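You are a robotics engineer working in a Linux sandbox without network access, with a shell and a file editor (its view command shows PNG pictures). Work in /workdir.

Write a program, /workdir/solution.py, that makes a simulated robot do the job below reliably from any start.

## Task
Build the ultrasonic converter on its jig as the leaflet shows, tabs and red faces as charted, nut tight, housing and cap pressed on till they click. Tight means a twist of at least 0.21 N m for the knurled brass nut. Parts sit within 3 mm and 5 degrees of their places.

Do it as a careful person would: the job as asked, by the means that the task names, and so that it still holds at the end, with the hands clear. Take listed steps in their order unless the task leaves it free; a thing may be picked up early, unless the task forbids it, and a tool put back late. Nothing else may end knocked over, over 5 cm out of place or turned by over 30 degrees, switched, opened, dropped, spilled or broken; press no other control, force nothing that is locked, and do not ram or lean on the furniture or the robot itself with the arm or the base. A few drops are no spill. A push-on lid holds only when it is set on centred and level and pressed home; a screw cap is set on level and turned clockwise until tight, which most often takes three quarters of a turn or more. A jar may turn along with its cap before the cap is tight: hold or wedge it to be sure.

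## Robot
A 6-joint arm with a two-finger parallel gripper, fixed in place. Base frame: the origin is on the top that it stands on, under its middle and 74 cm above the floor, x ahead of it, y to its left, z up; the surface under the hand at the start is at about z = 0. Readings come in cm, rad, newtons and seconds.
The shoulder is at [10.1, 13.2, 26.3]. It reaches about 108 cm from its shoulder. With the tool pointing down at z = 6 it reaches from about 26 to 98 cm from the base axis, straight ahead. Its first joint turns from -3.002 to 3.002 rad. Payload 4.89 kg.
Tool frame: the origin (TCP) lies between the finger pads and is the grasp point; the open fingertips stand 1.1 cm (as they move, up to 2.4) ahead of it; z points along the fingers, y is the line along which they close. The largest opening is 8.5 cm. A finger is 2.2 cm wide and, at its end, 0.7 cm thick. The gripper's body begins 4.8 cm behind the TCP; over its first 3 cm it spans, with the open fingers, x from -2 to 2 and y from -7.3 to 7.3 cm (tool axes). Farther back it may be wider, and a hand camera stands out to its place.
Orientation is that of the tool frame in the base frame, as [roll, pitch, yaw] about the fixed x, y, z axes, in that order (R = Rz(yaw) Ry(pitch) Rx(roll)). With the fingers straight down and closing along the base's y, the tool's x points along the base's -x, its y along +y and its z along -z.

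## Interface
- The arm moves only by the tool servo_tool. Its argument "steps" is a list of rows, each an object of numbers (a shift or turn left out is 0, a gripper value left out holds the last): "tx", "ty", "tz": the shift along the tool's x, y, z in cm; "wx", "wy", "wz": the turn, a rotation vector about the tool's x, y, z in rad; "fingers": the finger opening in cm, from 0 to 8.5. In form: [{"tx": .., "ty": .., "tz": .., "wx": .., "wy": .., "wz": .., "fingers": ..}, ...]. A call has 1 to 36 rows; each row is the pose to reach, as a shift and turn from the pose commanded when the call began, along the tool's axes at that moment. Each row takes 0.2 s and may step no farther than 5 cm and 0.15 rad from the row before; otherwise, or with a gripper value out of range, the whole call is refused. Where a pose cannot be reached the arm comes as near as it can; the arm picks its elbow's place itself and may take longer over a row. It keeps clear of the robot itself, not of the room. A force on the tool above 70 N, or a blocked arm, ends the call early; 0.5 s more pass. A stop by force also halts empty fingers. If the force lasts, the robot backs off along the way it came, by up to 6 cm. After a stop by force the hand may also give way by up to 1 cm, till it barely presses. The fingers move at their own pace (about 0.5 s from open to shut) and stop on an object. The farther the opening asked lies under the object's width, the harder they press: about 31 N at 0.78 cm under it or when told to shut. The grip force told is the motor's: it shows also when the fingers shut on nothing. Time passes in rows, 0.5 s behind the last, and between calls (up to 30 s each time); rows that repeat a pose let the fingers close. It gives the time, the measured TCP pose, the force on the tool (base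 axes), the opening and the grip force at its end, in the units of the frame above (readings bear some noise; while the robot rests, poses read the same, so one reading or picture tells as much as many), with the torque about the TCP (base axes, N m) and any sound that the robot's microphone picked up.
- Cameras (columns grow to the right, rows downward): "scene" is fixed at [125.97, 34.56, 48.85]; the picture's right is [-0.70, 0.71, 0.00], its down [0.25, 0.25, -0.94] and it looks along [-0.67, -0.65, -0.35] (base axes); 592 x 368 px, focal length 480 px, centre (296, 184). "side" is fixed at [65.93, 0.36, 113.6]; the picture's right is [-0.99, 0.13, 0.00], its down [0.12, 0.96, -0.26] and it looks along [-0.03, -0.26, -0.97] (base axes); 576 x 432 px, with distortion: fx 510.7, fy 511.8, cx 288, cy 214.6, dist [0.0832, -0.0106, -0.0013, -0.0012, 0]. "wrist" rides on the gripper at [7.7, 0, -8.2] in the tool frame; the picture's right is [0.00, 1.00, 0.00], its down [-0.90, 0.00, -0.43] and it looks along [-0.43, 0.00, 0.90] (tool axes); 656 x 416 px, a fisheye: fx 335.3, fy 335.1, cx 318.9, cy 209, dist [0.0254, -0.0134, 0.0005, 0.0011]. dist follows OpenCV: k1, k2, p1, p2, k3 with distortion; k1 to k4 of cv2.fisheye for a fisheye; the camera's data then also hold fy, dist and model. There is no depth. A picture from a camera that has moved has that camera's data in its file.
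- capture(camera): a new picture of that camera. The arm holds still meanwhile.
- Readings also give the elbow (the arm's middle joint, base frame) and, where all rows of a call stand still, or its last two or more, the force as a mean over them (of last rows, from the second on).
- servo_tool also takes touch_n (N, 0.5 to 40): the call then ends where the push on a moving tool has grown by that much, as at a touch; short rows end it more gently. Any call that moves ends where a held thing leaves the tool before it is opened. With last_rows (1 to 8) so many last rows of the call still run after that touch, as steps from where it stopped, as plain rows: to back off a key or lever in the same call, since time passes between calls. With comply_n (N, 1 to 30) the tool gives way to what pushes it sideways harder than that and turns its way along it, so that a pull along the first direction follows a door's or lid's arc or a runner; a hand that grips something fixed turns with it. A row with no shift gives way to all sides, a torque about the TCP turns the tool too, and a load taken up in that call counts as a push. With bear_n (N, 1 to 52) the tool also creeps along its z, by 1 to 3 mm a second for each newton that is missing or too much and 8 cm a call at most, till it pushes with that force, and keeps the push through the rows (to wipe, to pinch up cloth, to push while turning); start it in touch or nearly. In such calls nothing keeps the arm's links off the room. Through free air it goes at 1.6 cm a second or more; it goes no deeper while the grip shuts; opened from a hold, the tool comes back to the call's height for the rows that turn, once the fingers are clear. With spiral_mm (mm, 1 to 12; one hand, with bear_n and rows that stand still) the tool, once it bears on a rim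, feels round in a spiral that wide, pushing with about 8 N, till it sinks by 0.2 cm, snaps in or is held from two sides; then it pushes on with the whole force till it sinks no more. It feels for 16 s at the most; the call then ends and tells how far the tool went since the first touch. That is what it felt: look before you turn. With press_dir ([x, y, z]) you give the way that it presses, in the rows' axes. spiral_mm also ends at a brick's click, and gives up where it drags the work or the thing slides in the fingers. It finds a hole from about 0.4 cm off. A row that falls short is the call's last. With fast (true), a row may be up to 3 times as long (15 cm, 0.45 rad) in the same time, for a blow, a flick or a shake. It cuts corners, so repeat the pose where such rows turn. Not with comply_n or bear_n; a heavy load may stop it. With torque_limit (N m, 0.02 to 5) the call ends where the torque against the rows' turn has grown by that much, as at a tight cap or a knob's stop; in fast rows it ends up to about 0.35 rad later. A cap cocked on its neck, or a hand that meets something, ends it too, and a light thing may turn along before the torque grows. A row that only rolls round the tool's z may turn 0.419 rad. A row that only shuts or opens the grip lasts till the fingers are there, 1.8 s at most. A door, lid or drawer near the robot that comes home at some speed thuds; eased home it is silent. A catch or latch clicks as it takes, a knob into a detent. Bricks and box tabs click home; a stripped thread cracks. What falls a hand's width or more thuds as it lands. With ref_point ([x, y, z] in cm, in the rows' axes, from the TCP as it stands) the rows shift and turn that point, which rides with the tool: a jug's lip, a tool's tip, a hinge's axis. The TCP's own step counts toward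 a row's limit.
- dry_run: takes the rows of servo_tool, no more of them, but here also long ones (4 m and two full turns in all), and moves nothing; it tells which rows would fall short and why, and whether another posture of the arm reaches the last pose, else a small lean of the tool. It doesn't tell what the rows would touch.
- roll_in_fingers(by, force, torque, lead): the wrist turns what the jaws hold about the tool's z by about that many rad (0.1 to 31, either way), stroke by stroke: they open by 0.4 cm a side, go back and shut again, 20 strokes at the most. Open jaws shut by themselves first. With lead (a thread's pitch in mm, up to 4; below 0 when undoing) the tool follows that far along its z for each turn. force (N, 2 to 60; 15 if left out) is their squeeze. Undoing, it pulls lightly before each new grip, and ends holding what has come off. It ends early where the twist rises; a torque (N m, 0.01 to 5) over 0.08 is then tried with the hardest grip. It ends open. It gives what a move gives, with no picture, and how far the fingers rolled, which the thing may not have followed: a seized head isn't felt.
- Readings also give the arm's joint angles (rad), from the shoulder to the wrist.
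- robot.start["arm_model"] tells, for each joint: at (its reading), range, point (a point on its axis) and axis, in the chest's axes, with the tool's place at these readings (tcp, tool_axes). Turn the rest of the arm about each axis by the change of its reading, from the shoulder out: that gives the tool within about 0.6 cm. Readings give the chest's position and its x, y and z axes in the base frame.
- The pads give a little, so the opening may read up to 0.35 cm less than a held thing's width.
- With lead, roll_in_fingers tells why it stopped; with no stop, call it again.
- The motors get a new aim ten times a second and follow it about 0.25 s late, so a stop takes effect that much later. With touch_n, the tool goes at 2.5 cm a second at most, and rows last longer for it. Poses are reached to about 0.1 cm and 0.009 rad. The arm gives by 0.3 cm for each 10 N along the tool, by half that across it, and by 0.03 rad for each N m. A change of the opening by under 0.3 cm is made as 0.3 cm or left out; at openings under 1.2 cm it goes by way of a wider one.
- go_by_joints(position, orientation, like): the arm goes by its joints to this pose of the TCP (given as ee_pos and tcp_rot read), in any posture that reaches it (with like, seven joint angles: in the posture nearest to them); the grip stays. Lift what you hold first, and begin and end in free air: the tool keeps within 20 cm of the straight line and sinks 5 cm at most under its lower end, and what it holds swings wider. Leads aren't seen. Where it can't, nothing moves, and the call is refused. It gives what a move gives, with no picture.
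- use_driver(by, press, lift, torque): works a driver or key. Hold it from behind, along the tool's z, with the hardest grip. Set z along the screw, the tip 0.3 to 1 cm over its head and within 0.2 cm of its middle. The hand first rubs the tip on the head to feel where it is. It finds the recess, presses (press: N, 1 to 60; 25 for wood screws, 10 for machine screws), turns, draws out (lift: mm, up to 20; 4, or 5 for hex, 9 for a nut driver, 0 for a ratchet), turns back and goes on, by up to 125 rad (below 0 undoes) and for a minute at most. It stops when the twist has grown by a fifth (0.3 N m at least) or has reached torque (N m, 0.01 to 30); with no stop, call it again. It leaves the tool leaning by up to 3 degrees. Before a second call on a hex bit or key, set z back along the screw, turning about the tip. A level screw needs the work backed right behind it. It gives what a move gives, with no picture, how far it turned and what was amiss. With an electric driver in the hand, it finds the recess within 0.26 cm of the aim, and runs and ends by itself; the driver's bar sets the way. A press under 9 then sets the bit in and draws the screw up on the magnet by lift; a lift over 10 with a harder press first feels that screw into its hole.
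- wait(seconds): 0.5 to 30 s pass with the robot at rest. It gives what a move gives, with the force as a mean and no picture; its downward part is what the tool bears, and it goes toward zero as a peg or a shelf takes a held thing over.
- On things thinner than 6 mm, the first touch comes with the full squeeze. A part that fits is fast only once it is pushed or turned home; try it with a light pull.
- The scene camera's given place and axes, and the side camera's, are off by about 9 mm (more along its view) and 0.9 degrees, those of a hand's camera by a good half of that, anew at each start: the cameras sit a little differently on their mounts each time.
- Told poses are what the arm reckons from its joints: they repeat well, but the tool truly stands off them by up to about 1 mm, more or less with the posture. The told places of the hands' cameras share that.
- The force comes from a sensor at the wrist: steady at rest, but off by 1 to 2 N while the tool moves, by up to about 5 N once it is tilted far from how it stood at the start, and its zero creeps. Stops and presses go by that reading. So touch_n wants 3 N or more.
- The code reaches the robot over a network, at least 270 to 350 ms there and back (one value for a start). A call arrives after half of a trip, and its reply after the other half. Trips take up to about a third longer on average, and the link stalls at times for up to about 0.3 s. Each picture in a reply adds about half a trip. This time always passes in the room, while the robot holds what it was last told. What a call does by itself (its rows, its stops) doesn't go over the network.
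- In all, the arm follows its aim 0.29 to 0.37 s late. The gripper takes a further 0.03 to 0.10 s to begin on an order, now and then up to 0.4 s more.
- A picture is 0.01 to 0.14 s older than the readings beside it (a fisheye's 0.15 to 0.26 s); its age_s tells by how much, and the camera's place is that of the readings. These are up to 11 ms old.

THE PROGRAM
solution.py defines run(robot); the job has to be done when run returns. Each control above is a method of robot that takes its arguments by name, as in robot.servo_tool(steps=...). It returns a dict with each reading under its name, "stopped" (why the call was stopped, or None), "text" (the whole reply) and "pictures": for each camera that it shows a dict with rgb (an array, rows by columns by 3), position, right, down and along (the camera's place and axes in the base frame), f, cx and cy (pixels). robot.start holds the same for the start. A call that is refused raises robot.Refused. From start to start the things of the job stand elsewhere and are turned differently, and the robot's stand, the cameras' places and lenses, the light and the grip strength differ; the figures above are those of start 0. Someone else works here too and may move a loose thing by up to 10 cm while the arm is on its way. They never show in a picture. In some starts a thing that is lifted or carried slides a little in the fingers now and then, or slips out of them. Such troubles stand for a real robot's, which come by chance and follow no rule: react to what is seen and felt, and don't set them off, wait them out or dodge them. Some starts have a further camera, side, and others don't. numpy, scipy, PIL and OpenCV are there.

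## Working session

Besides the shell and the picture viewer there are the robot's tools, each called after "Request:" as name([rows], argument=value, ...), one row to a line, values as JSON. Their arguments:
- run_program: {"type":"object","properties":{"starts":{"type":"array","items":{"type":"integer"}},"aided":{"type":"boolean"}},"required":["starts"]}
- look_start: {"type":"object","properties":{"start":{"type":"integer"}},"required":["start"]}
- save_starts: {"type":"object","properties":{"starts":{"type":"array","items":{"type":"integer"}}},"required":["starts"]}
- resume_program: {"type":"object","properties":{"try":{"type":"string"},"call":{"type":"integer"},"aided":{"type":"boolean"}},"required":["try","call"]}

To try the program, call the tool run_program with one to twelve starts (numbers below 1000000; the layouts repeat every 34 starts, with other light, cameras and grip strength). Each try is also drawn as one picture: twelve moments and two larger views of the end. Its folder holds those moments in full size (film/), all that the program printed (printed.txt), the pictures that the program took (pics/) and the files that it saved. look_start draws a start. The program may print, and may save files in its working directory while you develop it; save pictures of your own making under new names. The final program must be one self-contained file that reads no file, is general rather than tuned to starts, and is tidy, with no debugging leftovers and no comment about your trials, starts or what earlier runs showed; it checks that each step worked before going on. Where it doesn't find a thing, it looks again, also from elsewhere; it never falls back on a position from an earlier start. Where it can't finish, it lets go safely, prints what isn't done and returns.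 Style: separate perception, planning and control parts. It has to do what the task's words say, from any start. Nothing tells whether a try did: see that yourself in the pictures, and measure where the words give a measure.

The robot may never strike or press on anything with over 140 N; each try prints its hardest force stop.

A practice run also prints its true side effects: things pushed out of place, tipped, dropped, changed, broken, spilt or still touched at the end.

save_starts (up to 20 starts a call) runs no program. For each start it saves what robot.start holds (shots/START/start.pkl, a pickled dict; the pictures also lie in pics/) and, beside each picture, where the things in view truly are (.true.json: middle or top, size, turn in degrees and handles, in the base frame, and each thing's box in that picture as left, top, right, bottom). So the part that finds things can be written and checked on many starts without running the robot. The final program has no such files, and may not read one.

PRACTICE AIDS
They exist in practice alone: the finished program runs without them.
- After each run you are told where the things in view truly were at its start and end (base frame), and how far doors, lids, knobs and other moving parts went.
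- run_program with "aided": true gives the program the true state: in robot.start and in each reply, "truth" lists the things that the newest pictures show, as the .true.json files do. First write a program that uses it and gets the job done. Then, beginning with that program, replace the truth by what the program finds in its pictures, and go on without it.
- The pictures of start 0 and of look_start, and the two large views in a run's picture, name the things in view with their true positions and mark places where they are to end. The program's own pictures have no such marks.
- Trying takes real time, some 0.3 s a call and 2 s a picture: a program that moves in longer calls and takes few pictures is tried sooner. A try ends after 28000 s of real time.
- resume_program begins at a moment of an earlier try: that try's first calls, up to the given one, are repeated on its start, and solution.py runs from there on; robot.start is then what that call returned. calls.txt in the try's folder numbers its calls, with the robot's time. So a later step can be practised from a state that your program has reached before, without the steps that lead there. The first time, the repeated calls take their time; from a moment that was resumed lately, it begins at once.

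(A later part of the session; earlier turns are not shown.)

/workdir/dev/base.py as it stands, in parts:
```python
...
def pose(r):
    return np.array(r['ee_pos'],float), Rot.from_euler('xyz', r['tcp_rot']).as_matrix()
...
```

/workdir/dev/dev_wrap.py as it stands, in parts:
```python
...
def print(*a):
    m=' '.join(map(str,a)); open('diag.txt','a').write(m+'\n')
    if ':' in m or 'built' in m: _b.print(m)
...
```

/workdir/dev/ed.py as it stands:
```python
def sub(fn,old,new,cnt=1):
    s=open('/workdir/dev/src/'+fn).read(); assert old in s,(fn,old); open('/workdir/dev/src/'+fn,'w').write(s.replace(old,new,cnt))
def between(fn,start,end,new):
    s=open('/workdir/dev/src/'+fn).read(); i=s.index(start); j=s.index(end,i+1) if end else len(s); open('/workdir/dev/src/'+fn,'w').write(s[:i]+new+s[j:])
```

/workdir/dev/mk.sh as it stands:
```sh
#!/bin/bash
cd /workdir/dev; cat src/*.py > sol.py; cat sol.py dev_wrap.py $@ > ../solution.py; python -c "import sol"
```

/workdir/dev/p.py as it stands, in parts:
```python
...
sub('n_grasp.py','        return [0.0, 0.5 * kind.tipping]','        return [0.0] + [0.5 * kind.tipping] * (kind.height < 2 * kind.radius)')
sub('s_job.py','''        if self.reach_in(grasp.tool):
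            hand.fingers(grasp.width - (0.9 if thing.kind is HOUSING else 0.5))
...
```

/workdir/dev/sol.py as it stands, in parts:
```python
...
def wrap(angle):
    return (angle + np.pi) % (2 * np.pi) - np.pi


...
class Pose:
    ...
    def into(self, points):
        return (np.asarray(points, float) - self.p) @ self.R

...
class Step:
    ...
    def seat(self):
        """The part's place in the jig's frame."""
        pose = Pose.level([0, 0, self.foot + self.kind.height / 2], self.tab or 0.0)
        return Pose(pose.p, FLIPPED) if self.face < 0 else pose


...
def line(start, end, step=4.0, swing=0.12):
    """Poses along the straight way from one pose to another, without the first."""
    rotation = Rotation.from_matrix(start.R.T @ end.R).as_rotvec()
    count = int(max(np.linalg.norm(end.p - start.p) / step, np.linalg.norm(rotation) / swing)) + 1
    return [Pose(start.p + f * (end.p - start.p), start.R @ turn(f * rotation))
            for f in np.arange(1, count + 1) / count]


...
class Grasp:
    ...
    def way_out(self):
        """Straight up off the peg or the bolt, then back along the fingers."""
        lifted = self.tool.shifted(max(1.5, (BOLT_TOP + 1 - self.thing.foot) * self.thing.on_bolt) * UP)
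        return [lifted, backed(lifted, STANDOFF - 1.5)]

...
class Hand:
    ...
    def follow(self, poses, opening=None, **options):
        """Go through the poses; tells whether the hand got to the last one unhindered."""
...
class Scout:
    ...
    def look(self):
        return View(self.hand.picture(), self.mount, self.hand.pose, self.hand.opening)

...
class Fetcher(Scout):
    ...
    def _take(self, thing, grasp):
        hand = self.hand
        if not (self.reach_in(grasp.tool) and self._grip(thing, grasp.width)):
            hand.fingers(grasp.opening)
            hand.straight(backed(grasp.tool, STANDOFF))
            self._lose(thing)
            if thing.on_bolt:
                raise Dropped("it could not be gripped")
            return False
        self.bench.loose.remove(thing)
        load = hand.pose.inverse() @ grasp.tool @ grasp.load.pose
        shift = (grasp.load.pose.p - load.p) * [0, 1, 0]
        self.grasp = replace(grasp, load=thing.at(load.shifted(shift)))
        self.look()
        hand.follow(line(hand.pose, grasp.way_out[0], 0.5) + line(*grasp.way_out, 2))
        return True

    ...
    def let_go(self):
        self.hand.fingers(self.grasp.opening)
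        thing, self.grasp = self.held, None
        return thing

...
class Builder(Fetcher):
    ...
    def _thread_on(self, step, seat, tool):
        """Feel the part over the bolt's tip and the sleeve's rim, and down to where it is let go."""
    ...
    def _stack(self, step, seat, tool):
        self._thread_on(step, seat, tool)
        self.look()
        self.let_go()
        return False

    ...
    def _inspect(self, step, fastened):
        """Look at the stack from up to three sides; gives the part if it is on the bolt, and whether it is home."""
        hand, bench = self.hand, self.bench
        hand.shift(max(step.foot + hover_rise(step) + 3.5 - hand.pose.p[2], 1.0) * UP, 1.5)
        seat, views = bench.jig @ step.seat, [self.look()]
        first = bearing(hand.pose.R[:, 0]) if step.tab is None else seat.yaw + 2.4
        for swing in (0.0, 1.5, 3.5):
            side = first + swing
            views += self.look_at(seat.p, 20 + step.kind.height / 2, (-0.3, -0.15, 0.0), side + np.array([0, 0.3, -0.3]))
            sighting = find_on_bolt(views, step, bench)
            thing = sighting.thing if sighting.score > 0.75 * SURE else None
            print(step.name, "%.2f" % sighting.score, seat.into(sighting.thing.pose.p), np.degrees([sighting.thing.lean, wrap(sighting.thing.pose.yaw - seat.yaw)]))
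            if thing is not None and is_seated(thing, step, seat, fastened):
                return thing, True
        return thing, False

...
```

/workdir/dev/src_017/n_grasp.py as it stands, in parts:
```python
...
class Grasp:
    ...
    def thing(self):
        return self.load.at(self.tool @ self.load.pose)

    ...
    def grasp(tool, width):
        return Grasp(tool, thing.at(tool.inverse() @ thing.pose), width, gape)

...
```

```bash
cd /workdir/dev; cat src/c_view.py src/d_edges.py src/e_jig.py src/g_bench.py
```

```text
# ----------------------------------------------------------------------------
# Perception: cameras and colours
# ----------------------------------------------------------------------------

BENCH_RGB = np.array([110.0, 132.0, 150.0])


class View:
    """A picture with its camera; colours are balanced on the blue bench top."""

    def __init__(self, picture, mount=None, hand=None, opening=None):
        axes = np.array([picture["right"], picture["down"], picture["along"]], float).T
        u, _, vt = np.linalg.svd(axes)
        self.told = Pose(np.array(picture["position"], float), u @ vt)
        self.focal = np.array([picture["f"], picture.get("fy", picture["f"])], float)
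        self.centre = np.array([picture["cx"], picture["cy"]], float)
        self.model, self.dist = picture.get("model"), picture.get("dist")
        self.hand, self.opening = hand, opening
        self.remount(np.zeros(6) if mount is None else mount)
        self.image = self._balanced(np.asarray(picture["rgb"], np.float32)[..., :3])

    def remount(self, mount):
        """Correct the told place by a shift and a turn in the camera's own axes."""
        self.pose = self.told @ Pose(mount[:3], turn(mount[3:]))

    @staticmethod
    def _balanced(image):
        pixels = cv2.blur(image, (5, 5))[::4, ::4].reshape(-1, 3)
        r, g, b = pixels.T
        tint = (b - r) / (b + r + 10)
        bench = pixels[(tint > 0.06) & (tint < 0.26) & (g > r) & (g < b + 3) & (g > 50)]
        if len(bench) < 200:
            return image
        bench = bench[bench[:, 1] >= np.percentile(bench[:, 1], 30)]
        return image * (BENCH_RGB / np.median(bench, 0)).astype(np.float32)

    def _fisheye(self, theta):
        k, t2 = self.dist, theta * theta
        return 1 + t2 * (k[0] + t2 * (k[1] + t2 * (k[2] + t2 * k[3])))

    def _distort(self, xy):
        k1, k2, p1, p2, k3 = self.dist
        x, y = xy[..., 0], xy[..., 1]
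        r2 = np.minimum(x * x + y * y, 2.0)
        gain = 1 + r2 * (k1 + r2 * (k2 + r2 * k3))
        return np.stack([x * gain + 2 * p1 * x * y + p2 * (r2 + 2 * x * x),
                         y * gain + p1 * (r2 + 2 * y * y) + 2 * p2 * x * y], -1)

    def project(self, points):
        local = self.pose.into(points)
        if self.model == "fisheye":
            r = np.hypot(local[..., 0], local[..., 1]) + 1e-9
            theta = np.arctan2(r, local[..., 2])
            xy = local[..., :2] * (theta * self._fisheye(np.minimum(theta, 1.4)) / r)[..., None]
        else:
            xy = local[..., :2] / np.maximum(local[..., 2:], 1e-3)
            if self.dist is not None:
                xy = self._distort(xy)
        return xy * self.focal + self.centre

    def rays(self, pixels):
        seen = (np.asarray(pixels, float) - self.centre) / self.focal
        if self.model == "fisheye":
            r = np.linalg.norm(seen, axis=-1, keepdims=True) + 1e-9
            theta = r
            for _ in range(6):
                theta = r / self._fisheye(theta)
            local = np.concatenate([seen * np.sin(theta) / r, np.cos(theta)], -1)
        else:
            xy = seen
            for _ in range(0 if self.dist is None else 6):
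                xy = xy + seen - self._distort(xy)
            local = np.concatenate([xy, np.ones_like(xy[..., :1])], -1)
        return unit(local @ self.pose.R.T)

    def on_level(self, pixels, z):
        """Where these pixels' rays meet the level z."""
        rays = self.rays(pixels)
        reach = (z - self.pose.p[2]) / np.minimum(rays[..., 2], -1e-3)
        return self.pose.p + rays * reach[..., None]

    def shows(self, points, margin=0.1):
        """Which points lie in the picture and are not behind the fingers."""
        uv = self.project(points)
        height, width = self.image.shape[:2]
        seen = ((uv > 3) & (uv < [width - 4, height - 4])).all(-1)
        if self.model == "fisheye":
            seen &= np.linalg.norm((uv - self.centre) / self.focal, axis=-1) < 1.05
        if self.hand is not None:
            eye, ends = self.hand.into(self.pose.p), self.hand.into(points)
            for low, high in finger_boxes(self.opening):
                seen &= ~crosses_box(eye, ends, low - margin, high + margin)
        return seen

    def is_near(self, points):
        """Which points are near enough for small things to be made out."""
        return np.linalg.norm(points - self.pose.p, axis=-1) < 58

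    def sample(self, pixels, blur=cv2.INTER_LINEAR):
        """Colours at an array of pixel positions."""
        flat = np.asarray(pixels, np.float32).reshape(-1, 2)
        rows = -(-len(flat) // 1024)
        grid = np.resize(flat, (rows, 1024, 2))
        colours = cv2.remap(self.image, grid, None, blur, borderMode=cv2.BORDER_REPLICATE)
        return colours.reshape(-1, 3)[:len(flat)].reshape(np.shape(pixels)[:-1] + (3,))

    def colours(self, points):
        return self.sample(self.project(points))

    @cached_property
    def edge_maps(self):
        """How clear an edge is at each pixel (0 to 1), for eight directions across it."""
        smooth = cv2.GaussianBlur(self.image, (0, 0), 0.8)
        down, right = np.gradient(smooth, axis=(0, 1))
        slopes = [np.linalg.norm(np.cos(a) * right + np.sin(a) * down, axis=-1) for a in np.arange(8) * np.pi / 8]
        slopes = np.array(slopes, np.float32) / (smooth.mean(-1) + 60)
        return np.maximum(slopes - np.roll(slopes, 4, 0), 0) / (slopes + 0.05)


def ramp(value, zero, one):
    return np.clip((value - zero) / (one - zero), 0, 1)


def blueness(c):
    return (c[..., 2] - c[..., 0]) / (c[..., 2] + c[..., 0] + 15)


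def is_bench(c):
    return ramp(blueness(c), 0.06, 0.11) * ramp(c[..., 1], 30, 45)


def is_green(c):
    return ramp((c[..., 1] - np.maximum(c[..., 0], c[..., 2])) / (c[..., 1] + 15), 0.03, 0.12)


def hue(c):
    """For a warm colour: 0 at red, 1 at yellow."""
    return (c[..., 1] - c[..., 2]) / np.maximum(c[..., 0] - c[..., 2], 1)


def is_red(c):
    return ramp((c[..., 0] - c[..., 1]) / (c[..., 0] + 15), 0.15, 0.35) * ramp(hue(c), 0.29, 0.18)


def is_copper(c):
    return ramp(-blueness(c), 0.08, 0.2) * ramp(hue(c), 0.18, 0.28) * ramp(hue(c), 0.65, 0.52)


def is_coppery(c):
    """Copper in any light; in deep shade it is as red as paint."""
    return ramp(-blueness(c), 0.08, 0.2) * ramp(hue(c), 0.08, 0.2) * ramp(hue(c), 0.68, 0.56)


def is_brass(c):
    return ramp(-blueness(c), 0.15, 0.3) * ramp(hue(c), 0.48, 0.58)


def is_ivory(c):
    return ramp(-blueness(c), 0.05, 0.11) * ramp(hue(c), 0.55, 0.7) * ramp(c[..., 1], 70, 100)


def is_neutral(c):
    return (1 - is_bench(c)) * ramp((largest(c) + largest(-c)) / (largest(c) + 15), 0.35, 0.22)


def is_white(c):
    return is_neutral(c) * ramp(largest(c), 95, 135)


def is_dark(c):
    return is_neutral(c) * ramp(largest(c), 150, 115)


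def is_black(c):
    return is_neutral(c) * ramp(largest(c), 105, 80)


# ----------------------------------------------------------------------------
# Perception: laying a thing's edges on the pictures
#
# An outline is a function from the eye's place to rows of (point, direction),
# all in the thing's own frame.
# ----------------------------------------------------------------------------

MOUNT_SPREAD = np.array([0.6, 0.6, 0.6, 0.015, 0.015, 0.015])


def _circle(radius, z, count):
    angles = np.linspace(0, 2 * np.pi, count, endpoint=False)
    return np.c_[radius * heading(angles) + z * UP, heading(angles + np.pi / 2)]


def _stroke(start, end, count):
    points = np.linspace(start, end, 2 * count + 1)[1::2]
    return np.c_[points, np.tile(unit(np.subtract(end, start)), (count, 1))]


def _rectangle(low, high, z, count):
    corners = [(low[0], low[1], z), (high[0], low[1], z), (high[0], high[1], z), (low[0], high[1], z)]
    return np.vstack([_stroke(corners[i - 1], corners[i], count) for i in range(4)])


def _flanks(radius, low, high, eye, count):
    """The two lines along which a cylinder turns away from the eye."""
    half = np.arccos(min(radius / (np.hypot(eye[0], eye[1]) + 1e-9), 1))
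    feet = radius * heading(bearing(eye) + np.array([half, -half]))
    return np.vstack([_stroke(foot + low * UP, foot + high * UP, count if half > 0.3 else 0) for foot in feet])


class Probe:
    """The contrast along short lines across a thing's edges in one view."""
    STEP = 0.25

    def __init__(self, view, outline, pose, reach, others=()):
        edges = outline(pose.into(view.pose.p))
        points = pose.out(edges[:, :3])
        seen = view.shows(points) & in_sight(view.pose.p, points, others, 0.03)
        self.share = seen.mean()
        self.points = points = points[seen]
        pixels = view.project(points)
        rates = np.stack([(view.project(points + 0.01 * e) - pixels) * 100 for e in np.eye(3)], -1)
        along = unit(np.einsum("nij,nj->ni", rates, edges[seen, 3:] @ pose.R.T))
        self.normals = along[:, ::-1] * [-1, 1]
        self.rates = np.einsum("ni,nij->nj", self.normals, rates)
        steps = np.arange(-reach - 1.5, reach + 1.51, self.STEP)
        self.steps = steps[3:-3]
        if not len(points):
            self.contrast = np.zeros((0, len(self.steps)))
            return
        lines = pixels[:, None] + self.normals[:, None] * steps[:, None]
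        colours = sum(view.sample(lines + side * along[:, None], cv2.INTER_CUBIC) for side in (-1, 0, 1)) / 3
        change = np.linalg.norm(colours[:, 6:] - colours[:, :-6], axis=-1)
        self.contrast = cv2.GaussianBlur(change / (colours[:, 3:-3].mean(-1) + 60), (0, 0), 1.2, sigmaY=0.01)

    def nearest_edges(self, reach):
        """For each line, where the likeliest edge lies (in pixels) and how clear it is (0 to 1)."""
        c = self.contrast
        peaks = np.zeros_like(c)
        peaks[:, 1:-1] = np.where((c[:, 1:-1] >= c[:, 2:]) & (c[:, 1:-1] > c[:, :-2]), c[:, 1:-1], 0)
        best = np.clip(np.argmax(np.sqrt(peaks) * np.exp(-0.5 * (self.steps / reach) ** 2), 1), 1, c.shape[1] - 2)
        rows = np.arange(len(c))
        before, at, after = c[rows, best - 1], c[rows, best], c[rows, best + 1]
        fraction = np.clip(0.5 * (before - after) / (before - 2 * at + after - 1e-9), -1, 1)
        return self.steps[best] + self.STEP * fraction, ramp(peaks[rows, best], 0.03, 0.12)


@dataclass
class Fit:
    pose: Pose
    support: float          # the share of the edges that the pictures bear out
    mount: np.ndarray = None


def slide(view, outline, pose, reach, ways=np.eye(3)[:2], others=()):
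    """Shift a pose along two directions, by up to `reach` pixels, to where its edges are clearest."""
    probe = Probe(view, outline, pose, 1.5 * reach, others)
    if len(probe.points) < 8:
        return pose
    rates = probe.rates @ np.transpose(ways)
    sizes = np.maximum(np.abs(rates).max(0), 0.3 * np.abs(rates).max())
    shifts = grid(*[np.arange(-reach, reach + 0.1, 0.75) / size for size in sizes], 0)[:, :2]
    at = np.clip((shifts @ rates.T - probe.steps[0]) / probe.STEP + 0.5, 0, len(probe.steps) - 1).astype(int)
    clearness = probe.contrast / (probe.contrast + 0.15)
    return pose.shifted(shifts[clearness[np.arange(len(rates)), at].mean(1).argmax()] @ ways)


def fit_edges(views, outline, pose, spread, reaches=(4, 2.5, 1.5, 1.5), others=(), axes=np.eye(3), mount=None):
    """Refine a pose on the views' edges.

    `spread` tells how far it may be off: shifts along `axes`, then turns about them.  Given a
    `mount`, the camera's place on the hand is refined too."""
    stiffness = np.diag(1 / np.r_[spread, MOUNT_SPREAD] ** 2)
    moved = np.zeros(12)
    for reach in reaches:
        rows, gaps, weights = [], [], []
        for view in views:
            probe = Probe(view, outline, pose, reach, others)
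            gap, weight = probe.nearest_edges(reach)
            lever = np.cross(probe.points - pose.p, probe.rates)
            eye_lever = np.cross(probe.points - view.pose.p, probe.rates)
            camera = -np.c_[probe.rates @ view.pose.R, eye_lever @ view.pose.R] * (mount is not None)
            rows.append(np.c_[probe.rates @ axes, lever @ axes, camera])
            gaps.append(gap)
            weights.append(weight)
        rows, gaps, weights = np.vstack(rows), np.concatenate(gaps), np.concatenate(weights)
        step = np.zeros(12)
        for scale in (1.0, 0.6, 0.4, 0.3, 0.3):
            trust = 2 * weights / (1 + ((gaps - rows @ step) / (scale * reach)) ** 2)
            step = np.linalg.solve(rows.T * trust @ rows + stiffness, rows.T @ (trust * gaps) - stiffness @ moved)
        moved += step
        pose = Pose(pose.p + axes @ step[:3], turn(axes @ step[3:6]) @ pose.R)
        if mount is not None:
            mount = mount + step[6:]
            for view in views:
                view.remount(mount)
    borne_out = weights * ramp(np.abs(gaps - rows @ step), 1.2, 0.6)
    return Fit(pose, float(borne_out.sum() / (len(borne_out) + 4)), mount)


# ----------------------------------------------------------------------------
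# Perception: the jig
# ----------------------------------------------------------------------------

def _jig_patches():
    """Points on and around the jig, with the colour that each should have and its weight."""
    along, across = np.linspace(4.1, 7.2, 5), np.array([-0.95, -0.75, 0.75, 0.95])
    plate = grid([-7, -5.5, -4, 4, 5.5, 7], [-3.2, -2.2, 2.2, 3.2], PLATE[2])
    wall = np.linspace(-2.5, 2.5, 4)
    block = np.vstack([grid(wall, [-3.3, 3.3], [2.0, 3.4]), grid([-3.3, 3.3], wall, [2.0, 3.4]),
                       grid([-2.8, 2.8], [-2.8, 2.8], 4.2)])
    bench = np.vstack([grid(np.linspace(-8, 8, 7), [-8.5, 8.5], 0), grid([-10.5, 10.5], [-4, 0, 4], 0)])
    return [(grid(-along, across, PLATE[2]), is_green, 1.0), (grid(along, across, PLATE[2]), is_red, 1.0),
            (plate, is_neutral, 1.0), (block, lambda c: 1 - is_bench(c), 0.5), (bench, is_bench, 1.0)]


def jig_likeness(view, places):
    """How much the picture looks like the jig (0 to 1) for each row of x, y, yaw."""
    cos, sin = np.cos(places[:, 2:]), np.sin(places[:, 2:])
    to_eye = view.pose.p[:2] - places[:, :2]
    eyes = np.stack([cos * to_eye[:, :1] + sin * to_eye[:, 1:], cos * to_eye[:, 1:] - sin * to_eye[:, :1],
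                     np.full_like(cos, view.pose.p[2])], -1)
    total, weights = 0.0, 0.0
    for local, test, weight in _jig_patches():
        x, y, z = local.T
        points = np.stack([places[:, :1] + cos * x - sin * y, places[:, 1:2] + sin * x + cos * y,
                           z + 0 * cos], -1)
        clear = ~crosses_box(eyes, local, np.array([-3.25, -3.25, 0]), np.array(BLOCK))
        if test in (is_green, is_red):
            clear &= ~crosses_box(eyes, local, np.array([-2.2, -2.2, 0]), np.array([2.2, 2.2, 6]))
        match = test(view.colours(points)) * view.shows(points) * clear
        total = total + weight * (match.sum(1) + 0.6) / (clear.sum(1) + 2)
        weights += weight
    return total / weights


def spot_jig(view):
    """Rough places of the jig in one picture, as (likeness, pose), the best first."""
    smooth = cv2.blur(view.image, (2, 2))
    yaws = np.radians(np.arange(0, 360, 10))
    starts = []
    for test, side in ((is_green, 1), (is_red, -1)):
        _, _, stats, middles = cv2.connectedComponentsWithStats((test(smooth) > 0.5).astype(np.uint8))
        for area, middle in sorted(zip(stats[1:, 4], middles[1:]), key=lambda s: -s[0])[:25]:
            label = view.on_level(middle, PLATE[2])
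            if area >= 4 and 20 < np.hypot(*label[:2]) < 105:
                places = np.c_[(label + side * 5.7 * heading(yaws))[:, :2], yaws]
                scores = jig_likeness(view, places)
                starts.append((scores.max(), places[scores.argmax()]))
    moves = grid([-1, 0, 1], [-1, 0, 1], [-0.1, 0, 0.1])
    found = []
    for _, place in sorted(starts, key=lambda s: -s[0])[:4]:
        for size in (1.0, 1.0, 0.5, 0.5, 0.25, 0.25):
            scores = jig_likeness(view, place + size * moves)
            place = place + size * moves[scores > scores.max() - 0.004].mean(0)
        found.append((float(scores.max()), Pose.level([place[0], place[1], 0], place[2])))
    return sorted(found, key=lambda f: -f[0])


def jig_outline(eye):
    """The jig's edges in its own frame, as an eye at this place sees them."""
    near, far, side = LABEL
    edges = [_rectangle((-x, -y), (x, y), z, 14) for x, y, z in (PLATE, BLOCK)]
    for way in (1, -1):
        corners = [(way * x, y, PLATE[2]) for x, y in ((near, side), (far, side), (far, -side), (near, -side))]
        edges += [_stroke(a, b, 10) for a, b in zip(corners, corners[1:])]
    edges += [_circle(radius, z, 40) for radius, z in STEPS]
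    edges += [_circle(BOLT_TIP_RADIUS, BOLT_TOP, 20), _flanks(BOLT_RADIUS, SEAT + 0.5, BOLT_TOP - 0.4, eye, 22)]
    edges = np.vstack(edges)
    return edges[in_sight(eye, edges[:, :3], jig_solids(Pose(np.zeros(3)))[:-1]
                          + [Cylinder.between(Pose(np.zeros(3)), BOLT_TIP_RADIUS, 0, BOLT_TOP)], -0.02)]


def calibrate(views):
    """The jig's pose and the hand camera's true mount from views all round the jig, or None."""
    marks = np.vstack([grid([-7, 7], [-5, 5], PLATE[2]), [[0, 0, SEAT]]])
    sightings = []
    for view in views:
        for _, rough in spot_jig(view)[:1]:
            fit = fit_edges([view], jig_outline, slide(view, jig_outline, rough, 10),
                            (1, 1, 1, 0.02, 0.02, 0.1), (8, 6, 4, 3, 2, 1.5))
            if fit.support > 0.45:
                sightings.append((view, view.project(fit.pose.out(marks)), fit.pose))
    if len(sightings) < 3:
        return None

    def misfit(values):
        jig, mount = Pose.level([values[0], values[1], 0], values[2]), values[3:]
        for view, _, _ in sightings:
            view.remount(mount)
        return np.concatenate([(view.project(jig.out(marks)) - pixels).ravel() for view, pixels, _ in sightings]
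                              + [mount / MOUNT_SPREAD])

    first = sightings[0][2]
    values = least_squares(misfit, np.r_[first.p[:2], first.yaw, np.zeros(6)], loss="soft_l1").x
    misfit(values)
    return fit_edges([view for view, _, _ in sightings], jig_outline, Pose.level([values[0], values[1], 0], values[2]),
                     (1, 1, 0.03, 0.001, 0.001, 0.1), (4, 3, 2, 1.5, 1.5), mount=values[3:])


# ----------------------------------------------------------------------------
# Perception: the boards, the leaflet and the chart
# ----------------------------------------------------------------------------

CELL = 0.5
BENCH_X, BENCH_Y = np.arange(-66, 66, CELL), np.arange(-42, 42, CELL)


def _match_plan(views, jig, solids, level, patches, yaws):
    """Lay a pattern of (points, colour test) on the bench as seen from above.

    Gives the best score for each cell of the plan, and the pose that goes with it."""
    cells = jig.out(grid(BENCH_X, BENCH_Y, level))
    seen = np.array([view.shows(cells) & in_sight(view.pose.p, cells, solids) for view in views])
    colours = np.array([view.colours(cells) for view in views])
    plans = [((test(colours) * seen).sum(0) + 0.1) / (seen.sum(0) + 0.2) for _, test in patches]
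    plans = [plan.reshape(len(BENCH_Y), -1).astype(np.float32) for plan in plans]
    scores = []
    for yaw in yaws:
        score = 0.0
        for plan, (points, _) in zip(plans, patches):
            kernel = np.zeros((101, 101), np.float32)
            columns, rows = np.rint(points @ turn(yaw * UP).T / CELL + 50).astype(int).T[:2]
            np.add.at(kernel, (rows, columns), 1 / len(points) / len(patches))
            score = score + cv2.filter2D(plan, -1, kernel, borderType=cv2.BORDER_CONSTANT)
        scores.append(score.ravel())
    return cells * [1, 1, 0], np.max(scores, 0), jig.yaw + yaws[np.argmax(scores, 0)]


def _best_places(cells, scores, yaws, least, apart, count=2):
    places = []
    while len(places) < count and scores.max() > least:
        best = scores.argmax()
        places.append(Pose.level(cells[best], yaws[best]))
        scores = scores * (np.linalg.norm(cells - cells[best], axis=1) > apart)
    return places


def board_outline(eye):
    return _rectangle(-np.array(BOARD[:2]), BOARD[:2], BOARD[2], 14)


def card_outline(eye):
    width, height, lean = CARD
    rise = np.array([0, np.tan(lean), 1]) * height / 2
    feet = np.array([[-width, 0, 0], [width, 0, 0]])
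    return np.vstack([_stroke(*feet, 40)] + [_stroke(foot, foot + rise, 16) for foot in feet])


def find_cards(views, jig):
    """The leaflet and the chart, by the line where paper meets the bench."""
    width, along = CARD[0], np.linspace(-CARD[0] + 1, CARD[0] - 1, 30)
    patches = [(grid(along, [0.3, 0.7], 0), is_white), (grid(along, [-0.8, -1.4], 0), lambda c: 1 - is_white(c)),
               (grid([-width - 1.6, -width - 1, width + 1, width + 1.6], [0, 0.5], 0), is_bench)]
    match = _match_plan(views, jig, jig_solids(jig) + STAND, 0.5, patches, np.radians(np.arange(-40, 41, 2)))
    return [fit_edges(views, card_outline, pose, (2, 2, 1e-3, 1e-3, 1e-3, 0.1), (8, 5, 3, 2), STAND).pose
            for pose in _best_places(*match, 0.7, 38)]


def find_boards(views, bench):
    """The two peg boards: dark oblongs with the bench all round them."""
    x, y, z = BOARD
    patches = [(_rectangle((0.6 - x, 0.6 - y), (x - 0.6, y - 0.6), 0, 14)[:, :3], is_dark),
               (_rectangle((-x - 1, -y - 1), (x + 1, y + 1), 0, 14)[:, :3], lambda c: 1 - is_dark(c))]
    solids = bench.fixtures()
    match = _match_plan(views, bench.jig, solids, z, patches, np.radians(np.arange(0, 180, 3)))
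    return [fit_edges(views, board_outline, pose, (1, 1, 1e-3, 1e-3, 1e-3, 0.1), (5, 3, 2), solids).pose
            for pose in _best_places(*match, 0.75, 2 * y)]


def least_seen(views, bench, around, spread, tried):
    """The middle of the patch of bench that the views have shown worst; nearer to `around` counts more."""
    solids = bench.fixtures() + [Cylinder.between(Pose(SHOULDER * [1, 1, 0]), 9, 10, 36)]
    cells = bench.jig.out(grid(np.arange(-56, 57, 2), np.arange(-28, 23, 2), 1.5))
    cells = cells[np.min([solid.distance(cells) for solid in solids], 0) > 0.5]
    seen = sum(view.shows(cells, 1.0) * in_sight(view.pose.p, cells, solids, 1.0)
               * ramp(np.linalg.norm(cells - view.pose.p, axis=1), 58, 38) for view in views)
    need = 0.15 ** seen / (1 + (np.linalg.norm(cells - around, axis=1) / spread) ** 3)
    gain = np.exp(-((cells[:, None] - cells[None]) ** 2).sum(-1) / 120) @ need
    for point in tried:
        gain *= 1 - 0.9 * np.exp(-((cells - point) ** 2).sum(-1) / 60)
    return cells[np.argmax(gain * np.sqrt(need))]
```

```bash
cd /workdir/dev; cat src/p_control.py src/r_look.py
```

```text
# ----------------------------------------------------------------------------
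# Control
# ----------------------------------------------------------------------------

GIVE = 0.03     # of the arm, in cm for each N along the tool
NUDGES = [np.zeros(3)] + [size * heading(k * 2 * np.pi / 6 + offset)
                          for size, offset in ((0.08, 0.0), (0.16, 0.5)) for k in (0, 3, 1, 4, 2, 5)]


class Hand:
    """Turns poses in the base frame into the robot's calls, and keeps its last readings."""

    def __init__(self, robot):
        self.robot = robot
        self.clicks = 0
        self._note(robot.start)

    def _note(self, reply):
        self.reply = reply
        self.pose = Pose(np.array(reply["ee_pos"], float), Rotation.from_euler("xyz", reply["tcp_rot"]).as_matrix())
        self.joints = np.delete(reply["joint angles"], 2)
        self.opening = reply["grip_width"]
        self.clicks += any(sound in str(reply.get("heard")) for sound in ("snap", "click"))
        stopped = reply.get("stopped")
        if stopped and "left the tool" in stopped:
            raise Dropped("it slipped out of the fingers")
        return stopped

    def _rows(self, poses):
        rows = []
        for pose in poses:
            step = self.pose.inverse() @ pose
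            values = np.r_[step.p, Rotation.from_matrix(step.R).as_rotvec()]
            rows.append(dict(zip(("tx", "ty", "tz", "wx", "wy", "wz"), map(float, values))))
        return rows

    def follow(self, poses, opening=None, **options):
        """Go through the poses; tells whether the hand got to the last one unhindered."""
        poses = list(poses)
        while poses:
            poses = line(self.pose, poses[0], 4.9, 0.147)[:-1] + poses
            count = next((i for i, pose in enumerate(poses[:34]) if self.pose.angle_to(pose) > 2.8), 34)
            batch, poses = poses[:count], poses[count:]
            rows = self._rows(batch + batch[-1:])
            if opening is not None:
                rows[0]["fingers"] = float(np.clip(opening, 0, 8.5))
            if (self._note(self.robot.servo_tool(steps=rows, **options))
                    or np.linalg.norm(self.pose.p - batch[-1].p) > 1.0 or self.pose.angle_to(batch[-1]) > 0.06):
                return False
        return True

    def straight(self, goal, step=3.0, **options):
        return self.follow(line(self.pose, goal, step), **options)

    def shift(self, by, step=3.0, **options):
        return self.straight(self.pose.shifted(by), step, **options)

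    def feel_down(self, goal, step, touch, slack=0.15, ceiling=np.inf):
        """Lower the hand to a pose; where it snags below the ceiling, ease off and try again a little to the side.

        Gives the sideways shift with which it got there, or None."""
        for nudge in NUDGES:
            aim = goal.shifted(nudge)
            if nudge.any():
                self.shift(0.3 * UP)
                self.straight(aim.shifted((self.pose.p[2] - aim.p[2]) * UP))
            if self.straight(aim, step, touch_n=touch) or self.pose.p[2] - goal.p[2] < slack:
                return nudge
            if self.pose.p[2] > ceiling:
                break
        return None

    def fingers(self, opening):
        self._note(self.robot.servo_tool(steps=[{"fingers": float(np.clip(opening, 0, 8.5))}] * 3))

    def pinch(self, width):
        """Shut the fingers by steps on a thin thing, their tips bearing on the ground so that they don't ride over it.

        Tells whether it has bedded in the pads; else it would spring out when lifted."""
        self.fingers(width + 0.35)
        self.shift(-0.5 * UP, 0.08, touch_n=3)
        for opening in (width + 0.35, width - 0.03, width - 0.36):
            self._note(self.robot.servo_tool(steps=[{"fingers": opening}] * 3, bear_n=9))
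        return width - 0.3 < self.opening < width - 0.11

    def holds(self, width):
        return self.reply["grip_force"] > 5 and abs(self.opening - width) < 0.55

    def press_home(self, forces):
        """Push along the fingers, harder each time, till something clicks; tells whether it did."""
        clicks = self.clicks
        for force in forces:
            self._note(self.robot.servo_tool(steps=[{"tz": 0.0}] * 12, bear_n=force))
            self._note(self.robot.servo_tool(steps=[{"tz": -GIVE * abs(self.reply["contact_force"][2])}] * 2))
            if self.clicks > clicks:
                return True
        return False

    def screw(self, by, torque, lead):
        """Turn a nut in the fingers; tells whether the twist rose to the torque."""
        stopped = self._note(self.robot.roll_in_fingers(by=by, force=20, torque=torque, lead=lead))
        return "twist" in (stopped or "")

    def picture(self):
        return self.robot.capture(camera="wrist")["pictures"]["wrist"]


# ----------------------------------------------------------------------------
# The job: getting about and looking
# ----------------------------------------------------------------------------

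CERTAIN, SURE, DOUBTFUL = 0.62, 0.45, 0.2   # scores of a sighting


def count_near(things, thing):
    return sum(other.kind is thing.kind and level_gap(other.pose.p, thing.pose.p) < 2 for other in things)


class Scout:
    """Moves the hand through free air, and keeps the picture of the bench up to date."""

    def __init__(self, robot):
        self.hand = Hand(robot)
        self.bench = Bench()
        self.mount = None
        self.grasp = None
        self.guesses = []

    def look(self):
        return View(self.hand.picture(), self.mount, self.hand.pose, self.hand.opening)

    def travel(self, goal, opening=None):
        """Go to a pose by a free way; tells whether the hand got there."""
        width = self.hand.opening if opening is None else opening
        path = plan_path(self.hand.joints, goal, width, self.bench.solids(), self.grasp and self.grasp.load)
        return path is not None and self.hand.follow(path, opening)

    def look_at(self, target, distance, tilts=(0, 0.3, -0.3, 0.6, -0.6, 0.85), facings=None):
        """A view of a point from the handiest place, in a list that is empty if there is none."""
        for tool in find_viewpoints(self.bench, self.hand.joints, target, distance, tilts, facings)[:4]:
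            if self.travel(tool, 8.5):
                return [self.look()]
        return []

    def find_jig(self):
        """Look for the jig where the start pictures hint at it, else all round; then measure it."""
        hints = [hint for picture in self.hand.robot.start["pictures"].values() for hint in spot_jig(View(picture))]
        hints = [bearing(pose.p - SHOULDER) for score, pose in sorted(hints, key=lambda h: -h[0])[:2] if score > 0.6]
        for way in hints + list(np.radians([0, -45, -90, 45, 90, -115, 115])):
            lookout = Pose(SHOULDER + 38 * heading(way) + 8 * UP, pointing_down(way + np.pi, -0.2))
            if self.travel(lookout, 8.5):
                for score, rough in spot_jig(self.look())[:1]:
                    views = self._measure_jig(rough) if score > 0.72 else None
                    if views:
                        return views
        raise Trouble("the jig was not found")

    def _place_jig(self, jig):
        """Until the leaflet and the chart are measured, keep off all the bench's back."""
        self.bench.jig = jig
        self.bench.cards = [jig @ Pose.level([x, 13, 0]) for x in (-40, 0, 40)]

    def _measure_jig(self, rough):
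        self._place_jig(rough)
        views = []
        for way, (distance, tilt) in enumerate(((24, 0.0), (20, -0.3), (28, -0.3), (23, 0.15), (19, -0.15))):
            facings = rough.yaw + np.pi * (0.4 * way + np.array([0, 0.15, -0.15]))
            views += self.look_at(rough.out(5 * UP), distance, (tilt, tilt / 2), facings)
        fit = calibrate(views)
        if fit is None or fit.support < 0.55:
            return None
        self.mount = fit.mount
        for view in views:
            view.remount(fit.mount)
        self._place_jig(fit.pose)
        return views

    def survey(self):
        """Find the jig, the leaflet, the chart, the boards and the parts."""
        views = self.find_jig()
        bench = self.bench
        side = np.sign(bench.jig.into(SHOULDER)[0])
        for x, y in ((38, -2), (19, -6), (0, 0), (-19, -6), (-38, -2)):
            views += self.look_at(bench.jig.out([side * x, y, 0]), 40)
        for x in (25, -25, 0, None):
            cards = find_cards(views, bench.jig)
            if len(cards) == 2:
                bench.cards = cards
                break
            views += [] if x is None else self.look_at(bench.jig.out([x, 10, 0]), 42)
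        self.search({step.kind for step in LEAFLET}, views, bench.jig.p, 100, any_way=False)
        bench.pegs = [Cylinder.between(Pose(t.pose.p * [1, 1, 0]), max(0.8, t.kind.radius - 0.6), BOARD[2], PEG_LEVEL)
                      for t in bench.loose if t.foot > BOARD[2]] + screw_heads(bench.jig)

    def missing(self, kind):
        there = self.bench.loose + self.bench.built
        return sum(step.kind is kind for step in LEAFLET) - sum(thing.kind is kind for thing in there)

    def search(self, kinds, views, around, spread, any_way=True):
        """Look from more and more places, at first near `around`, till no part of these kinds is missing.

        Only when all the bench has been seen will a faint sighting do; one that led nowhere before counts less."""
        fresh, tried, examined = list(views), [], []
        for count in range(16):
            if fresh:
                self._place_boards(find_boards(views, self.bench))
                self._take_stock(kinds, fresh, views, any_way or count > 7, examined)
            if not any(self.missing(kind) for kind in kinds):
                return
            tried.append(least_seen(views, self.bench, around, spread, tried))
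            fresh = self.look_at(tried[-1], 32)
            views += fresh
        for sighting in sorted(examined, key=lambda s: -s.score * 0.7 ** count_near(self.guesses, s.thing)):
            thing = sighting.thing
            if sighting.score > 0.6 * SURE and self.missing(thing.kind) and not self.bench.is_taken(thing):
                self.guesses.append(thing)
                self.bench.loose.append(thing)

    def _place_boards(self, boards):
        """Note the boards; what stands on one that has been moved has gone with it."""
        bench = self.bench
        for board in boards:
            old = min(bench.boards, key=lambda b: level_gap(b.p, board.p), default=None)
            if old is None or (len(bench.boards) < 2 and level_gap(old.p, board.p) > 12):
                bench.boards.append(board)
            elif 1.2 < level_gap(old.p, board.p) < 12:
                board = Pose.level(board.p, old.yaw + wrap(2 * (board.yaw - old.yaw)) / 2)
                for item in bench.pegs + bench.loose:
                    if (np.abs(old.into(item.pose.p))[:2] < BOARD[:2]).all():
                        item.pose = board @ old.inverse() @ item.pose
                old.p, old.R = board.p, board.R

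    def _take_stock(self, kinds, fresh, views, any_way, examined):
        bench = self.bench
        sightings = [s for kind in kinds if self.missing(kind)
                     for s in find_parts(fresh, views, kind, bench, any_way, self.missing(kind))]
        for sighting in sorted(sightings, key=lambda s: -s.score):
            thing = sighting.thing
            if sighting.score < DOUBTFUL or not self.missing(thing.kind) or bench.is_taken(thing):
                continue
            if sighting.score > SURE and not any_way and thing.kind is not HOUSING:
                bench.loose.append(self._turned(thing, views))
            elif not count_near([s.thing for s in examined], thing):
                closer = self.examine(thing, any_way)
                examined += [Sighting(thing, 0.0), closer]
                if closer.score > (SURE if thing.kind is HOUSING else CERTAIN) * (1 if any_way else 0.75):
                    bench.loose.append(closer.thing)

    def examine(self, thing, any_way):
        """Look closely at a supposed part from two or three sides; gives the best sighting there."""
        distance = 21 + thing.kind.height / 2
        views = self.look_at(thing.pose.p, distance)
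        for swing in (2.2, -2.2) if any_way else (2.2,):
            side = bearing(self.hand.pose.R[:, 0]) + swing + np.array([0, 0.5, -0.5])
            views += self.look_at(thing.pose.p, distance, (-0.25, 0.0, 0.6), side)
        best = next(iter(find_parts(views, views, thing.kind, self.bench, any_way)), Sighting(thing, 0.0))
        return Sighting(self._turned(best.thing, views), best.score)

    def _turned(self, thing, views):
        others = self.bench.fixtures()
        return with_tab(best_views(views, thing.pose.p + UP, others), thing, others).thing
```

```bash
cd /workdir/dev; cp -r src src_029; python - <<'E'
from ed import *
sub('s_job.py',"""        self.look()
        hand.follow(line(hand.pose, grasp.way_out[0], 0.5)""","""        hand.follow(line(hand.pose, grasp.way_out[0], 0.5)""")
sub('s_job.py',"""        self._thread_on(step, seat, tool)
        self.look()
        self.let_go()""","""        self._thread_on(step, seat, tool)
        self.let_go()""")
sub('s_job.py',"""            print(step.name, "%.2f" % sighting.score, seat.into(sighting.thing.pose.p), np.degrees([sighting.thing.lean, wrap(sighting.thing.pose.yaw - seat.yaw)]))
""","")
E
./mk.sh; grep -n "print(" sol.py; df -h /workdir | tail -1; du -sh /workdir/runs
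```

```text
2185:                print(f"{step.name}: {trouble}")
2211:                    print(f"{step.name}: {trouble}")
2352:        print("The converter is built.")
2354:        print(f"Stopped at the {left[0].name}: {trouble}. Not done: {', '.join(step.name for step in left)}.")
/dev/vda        252G   12G   70G  15% /
9.5G	/workdir/runs
```

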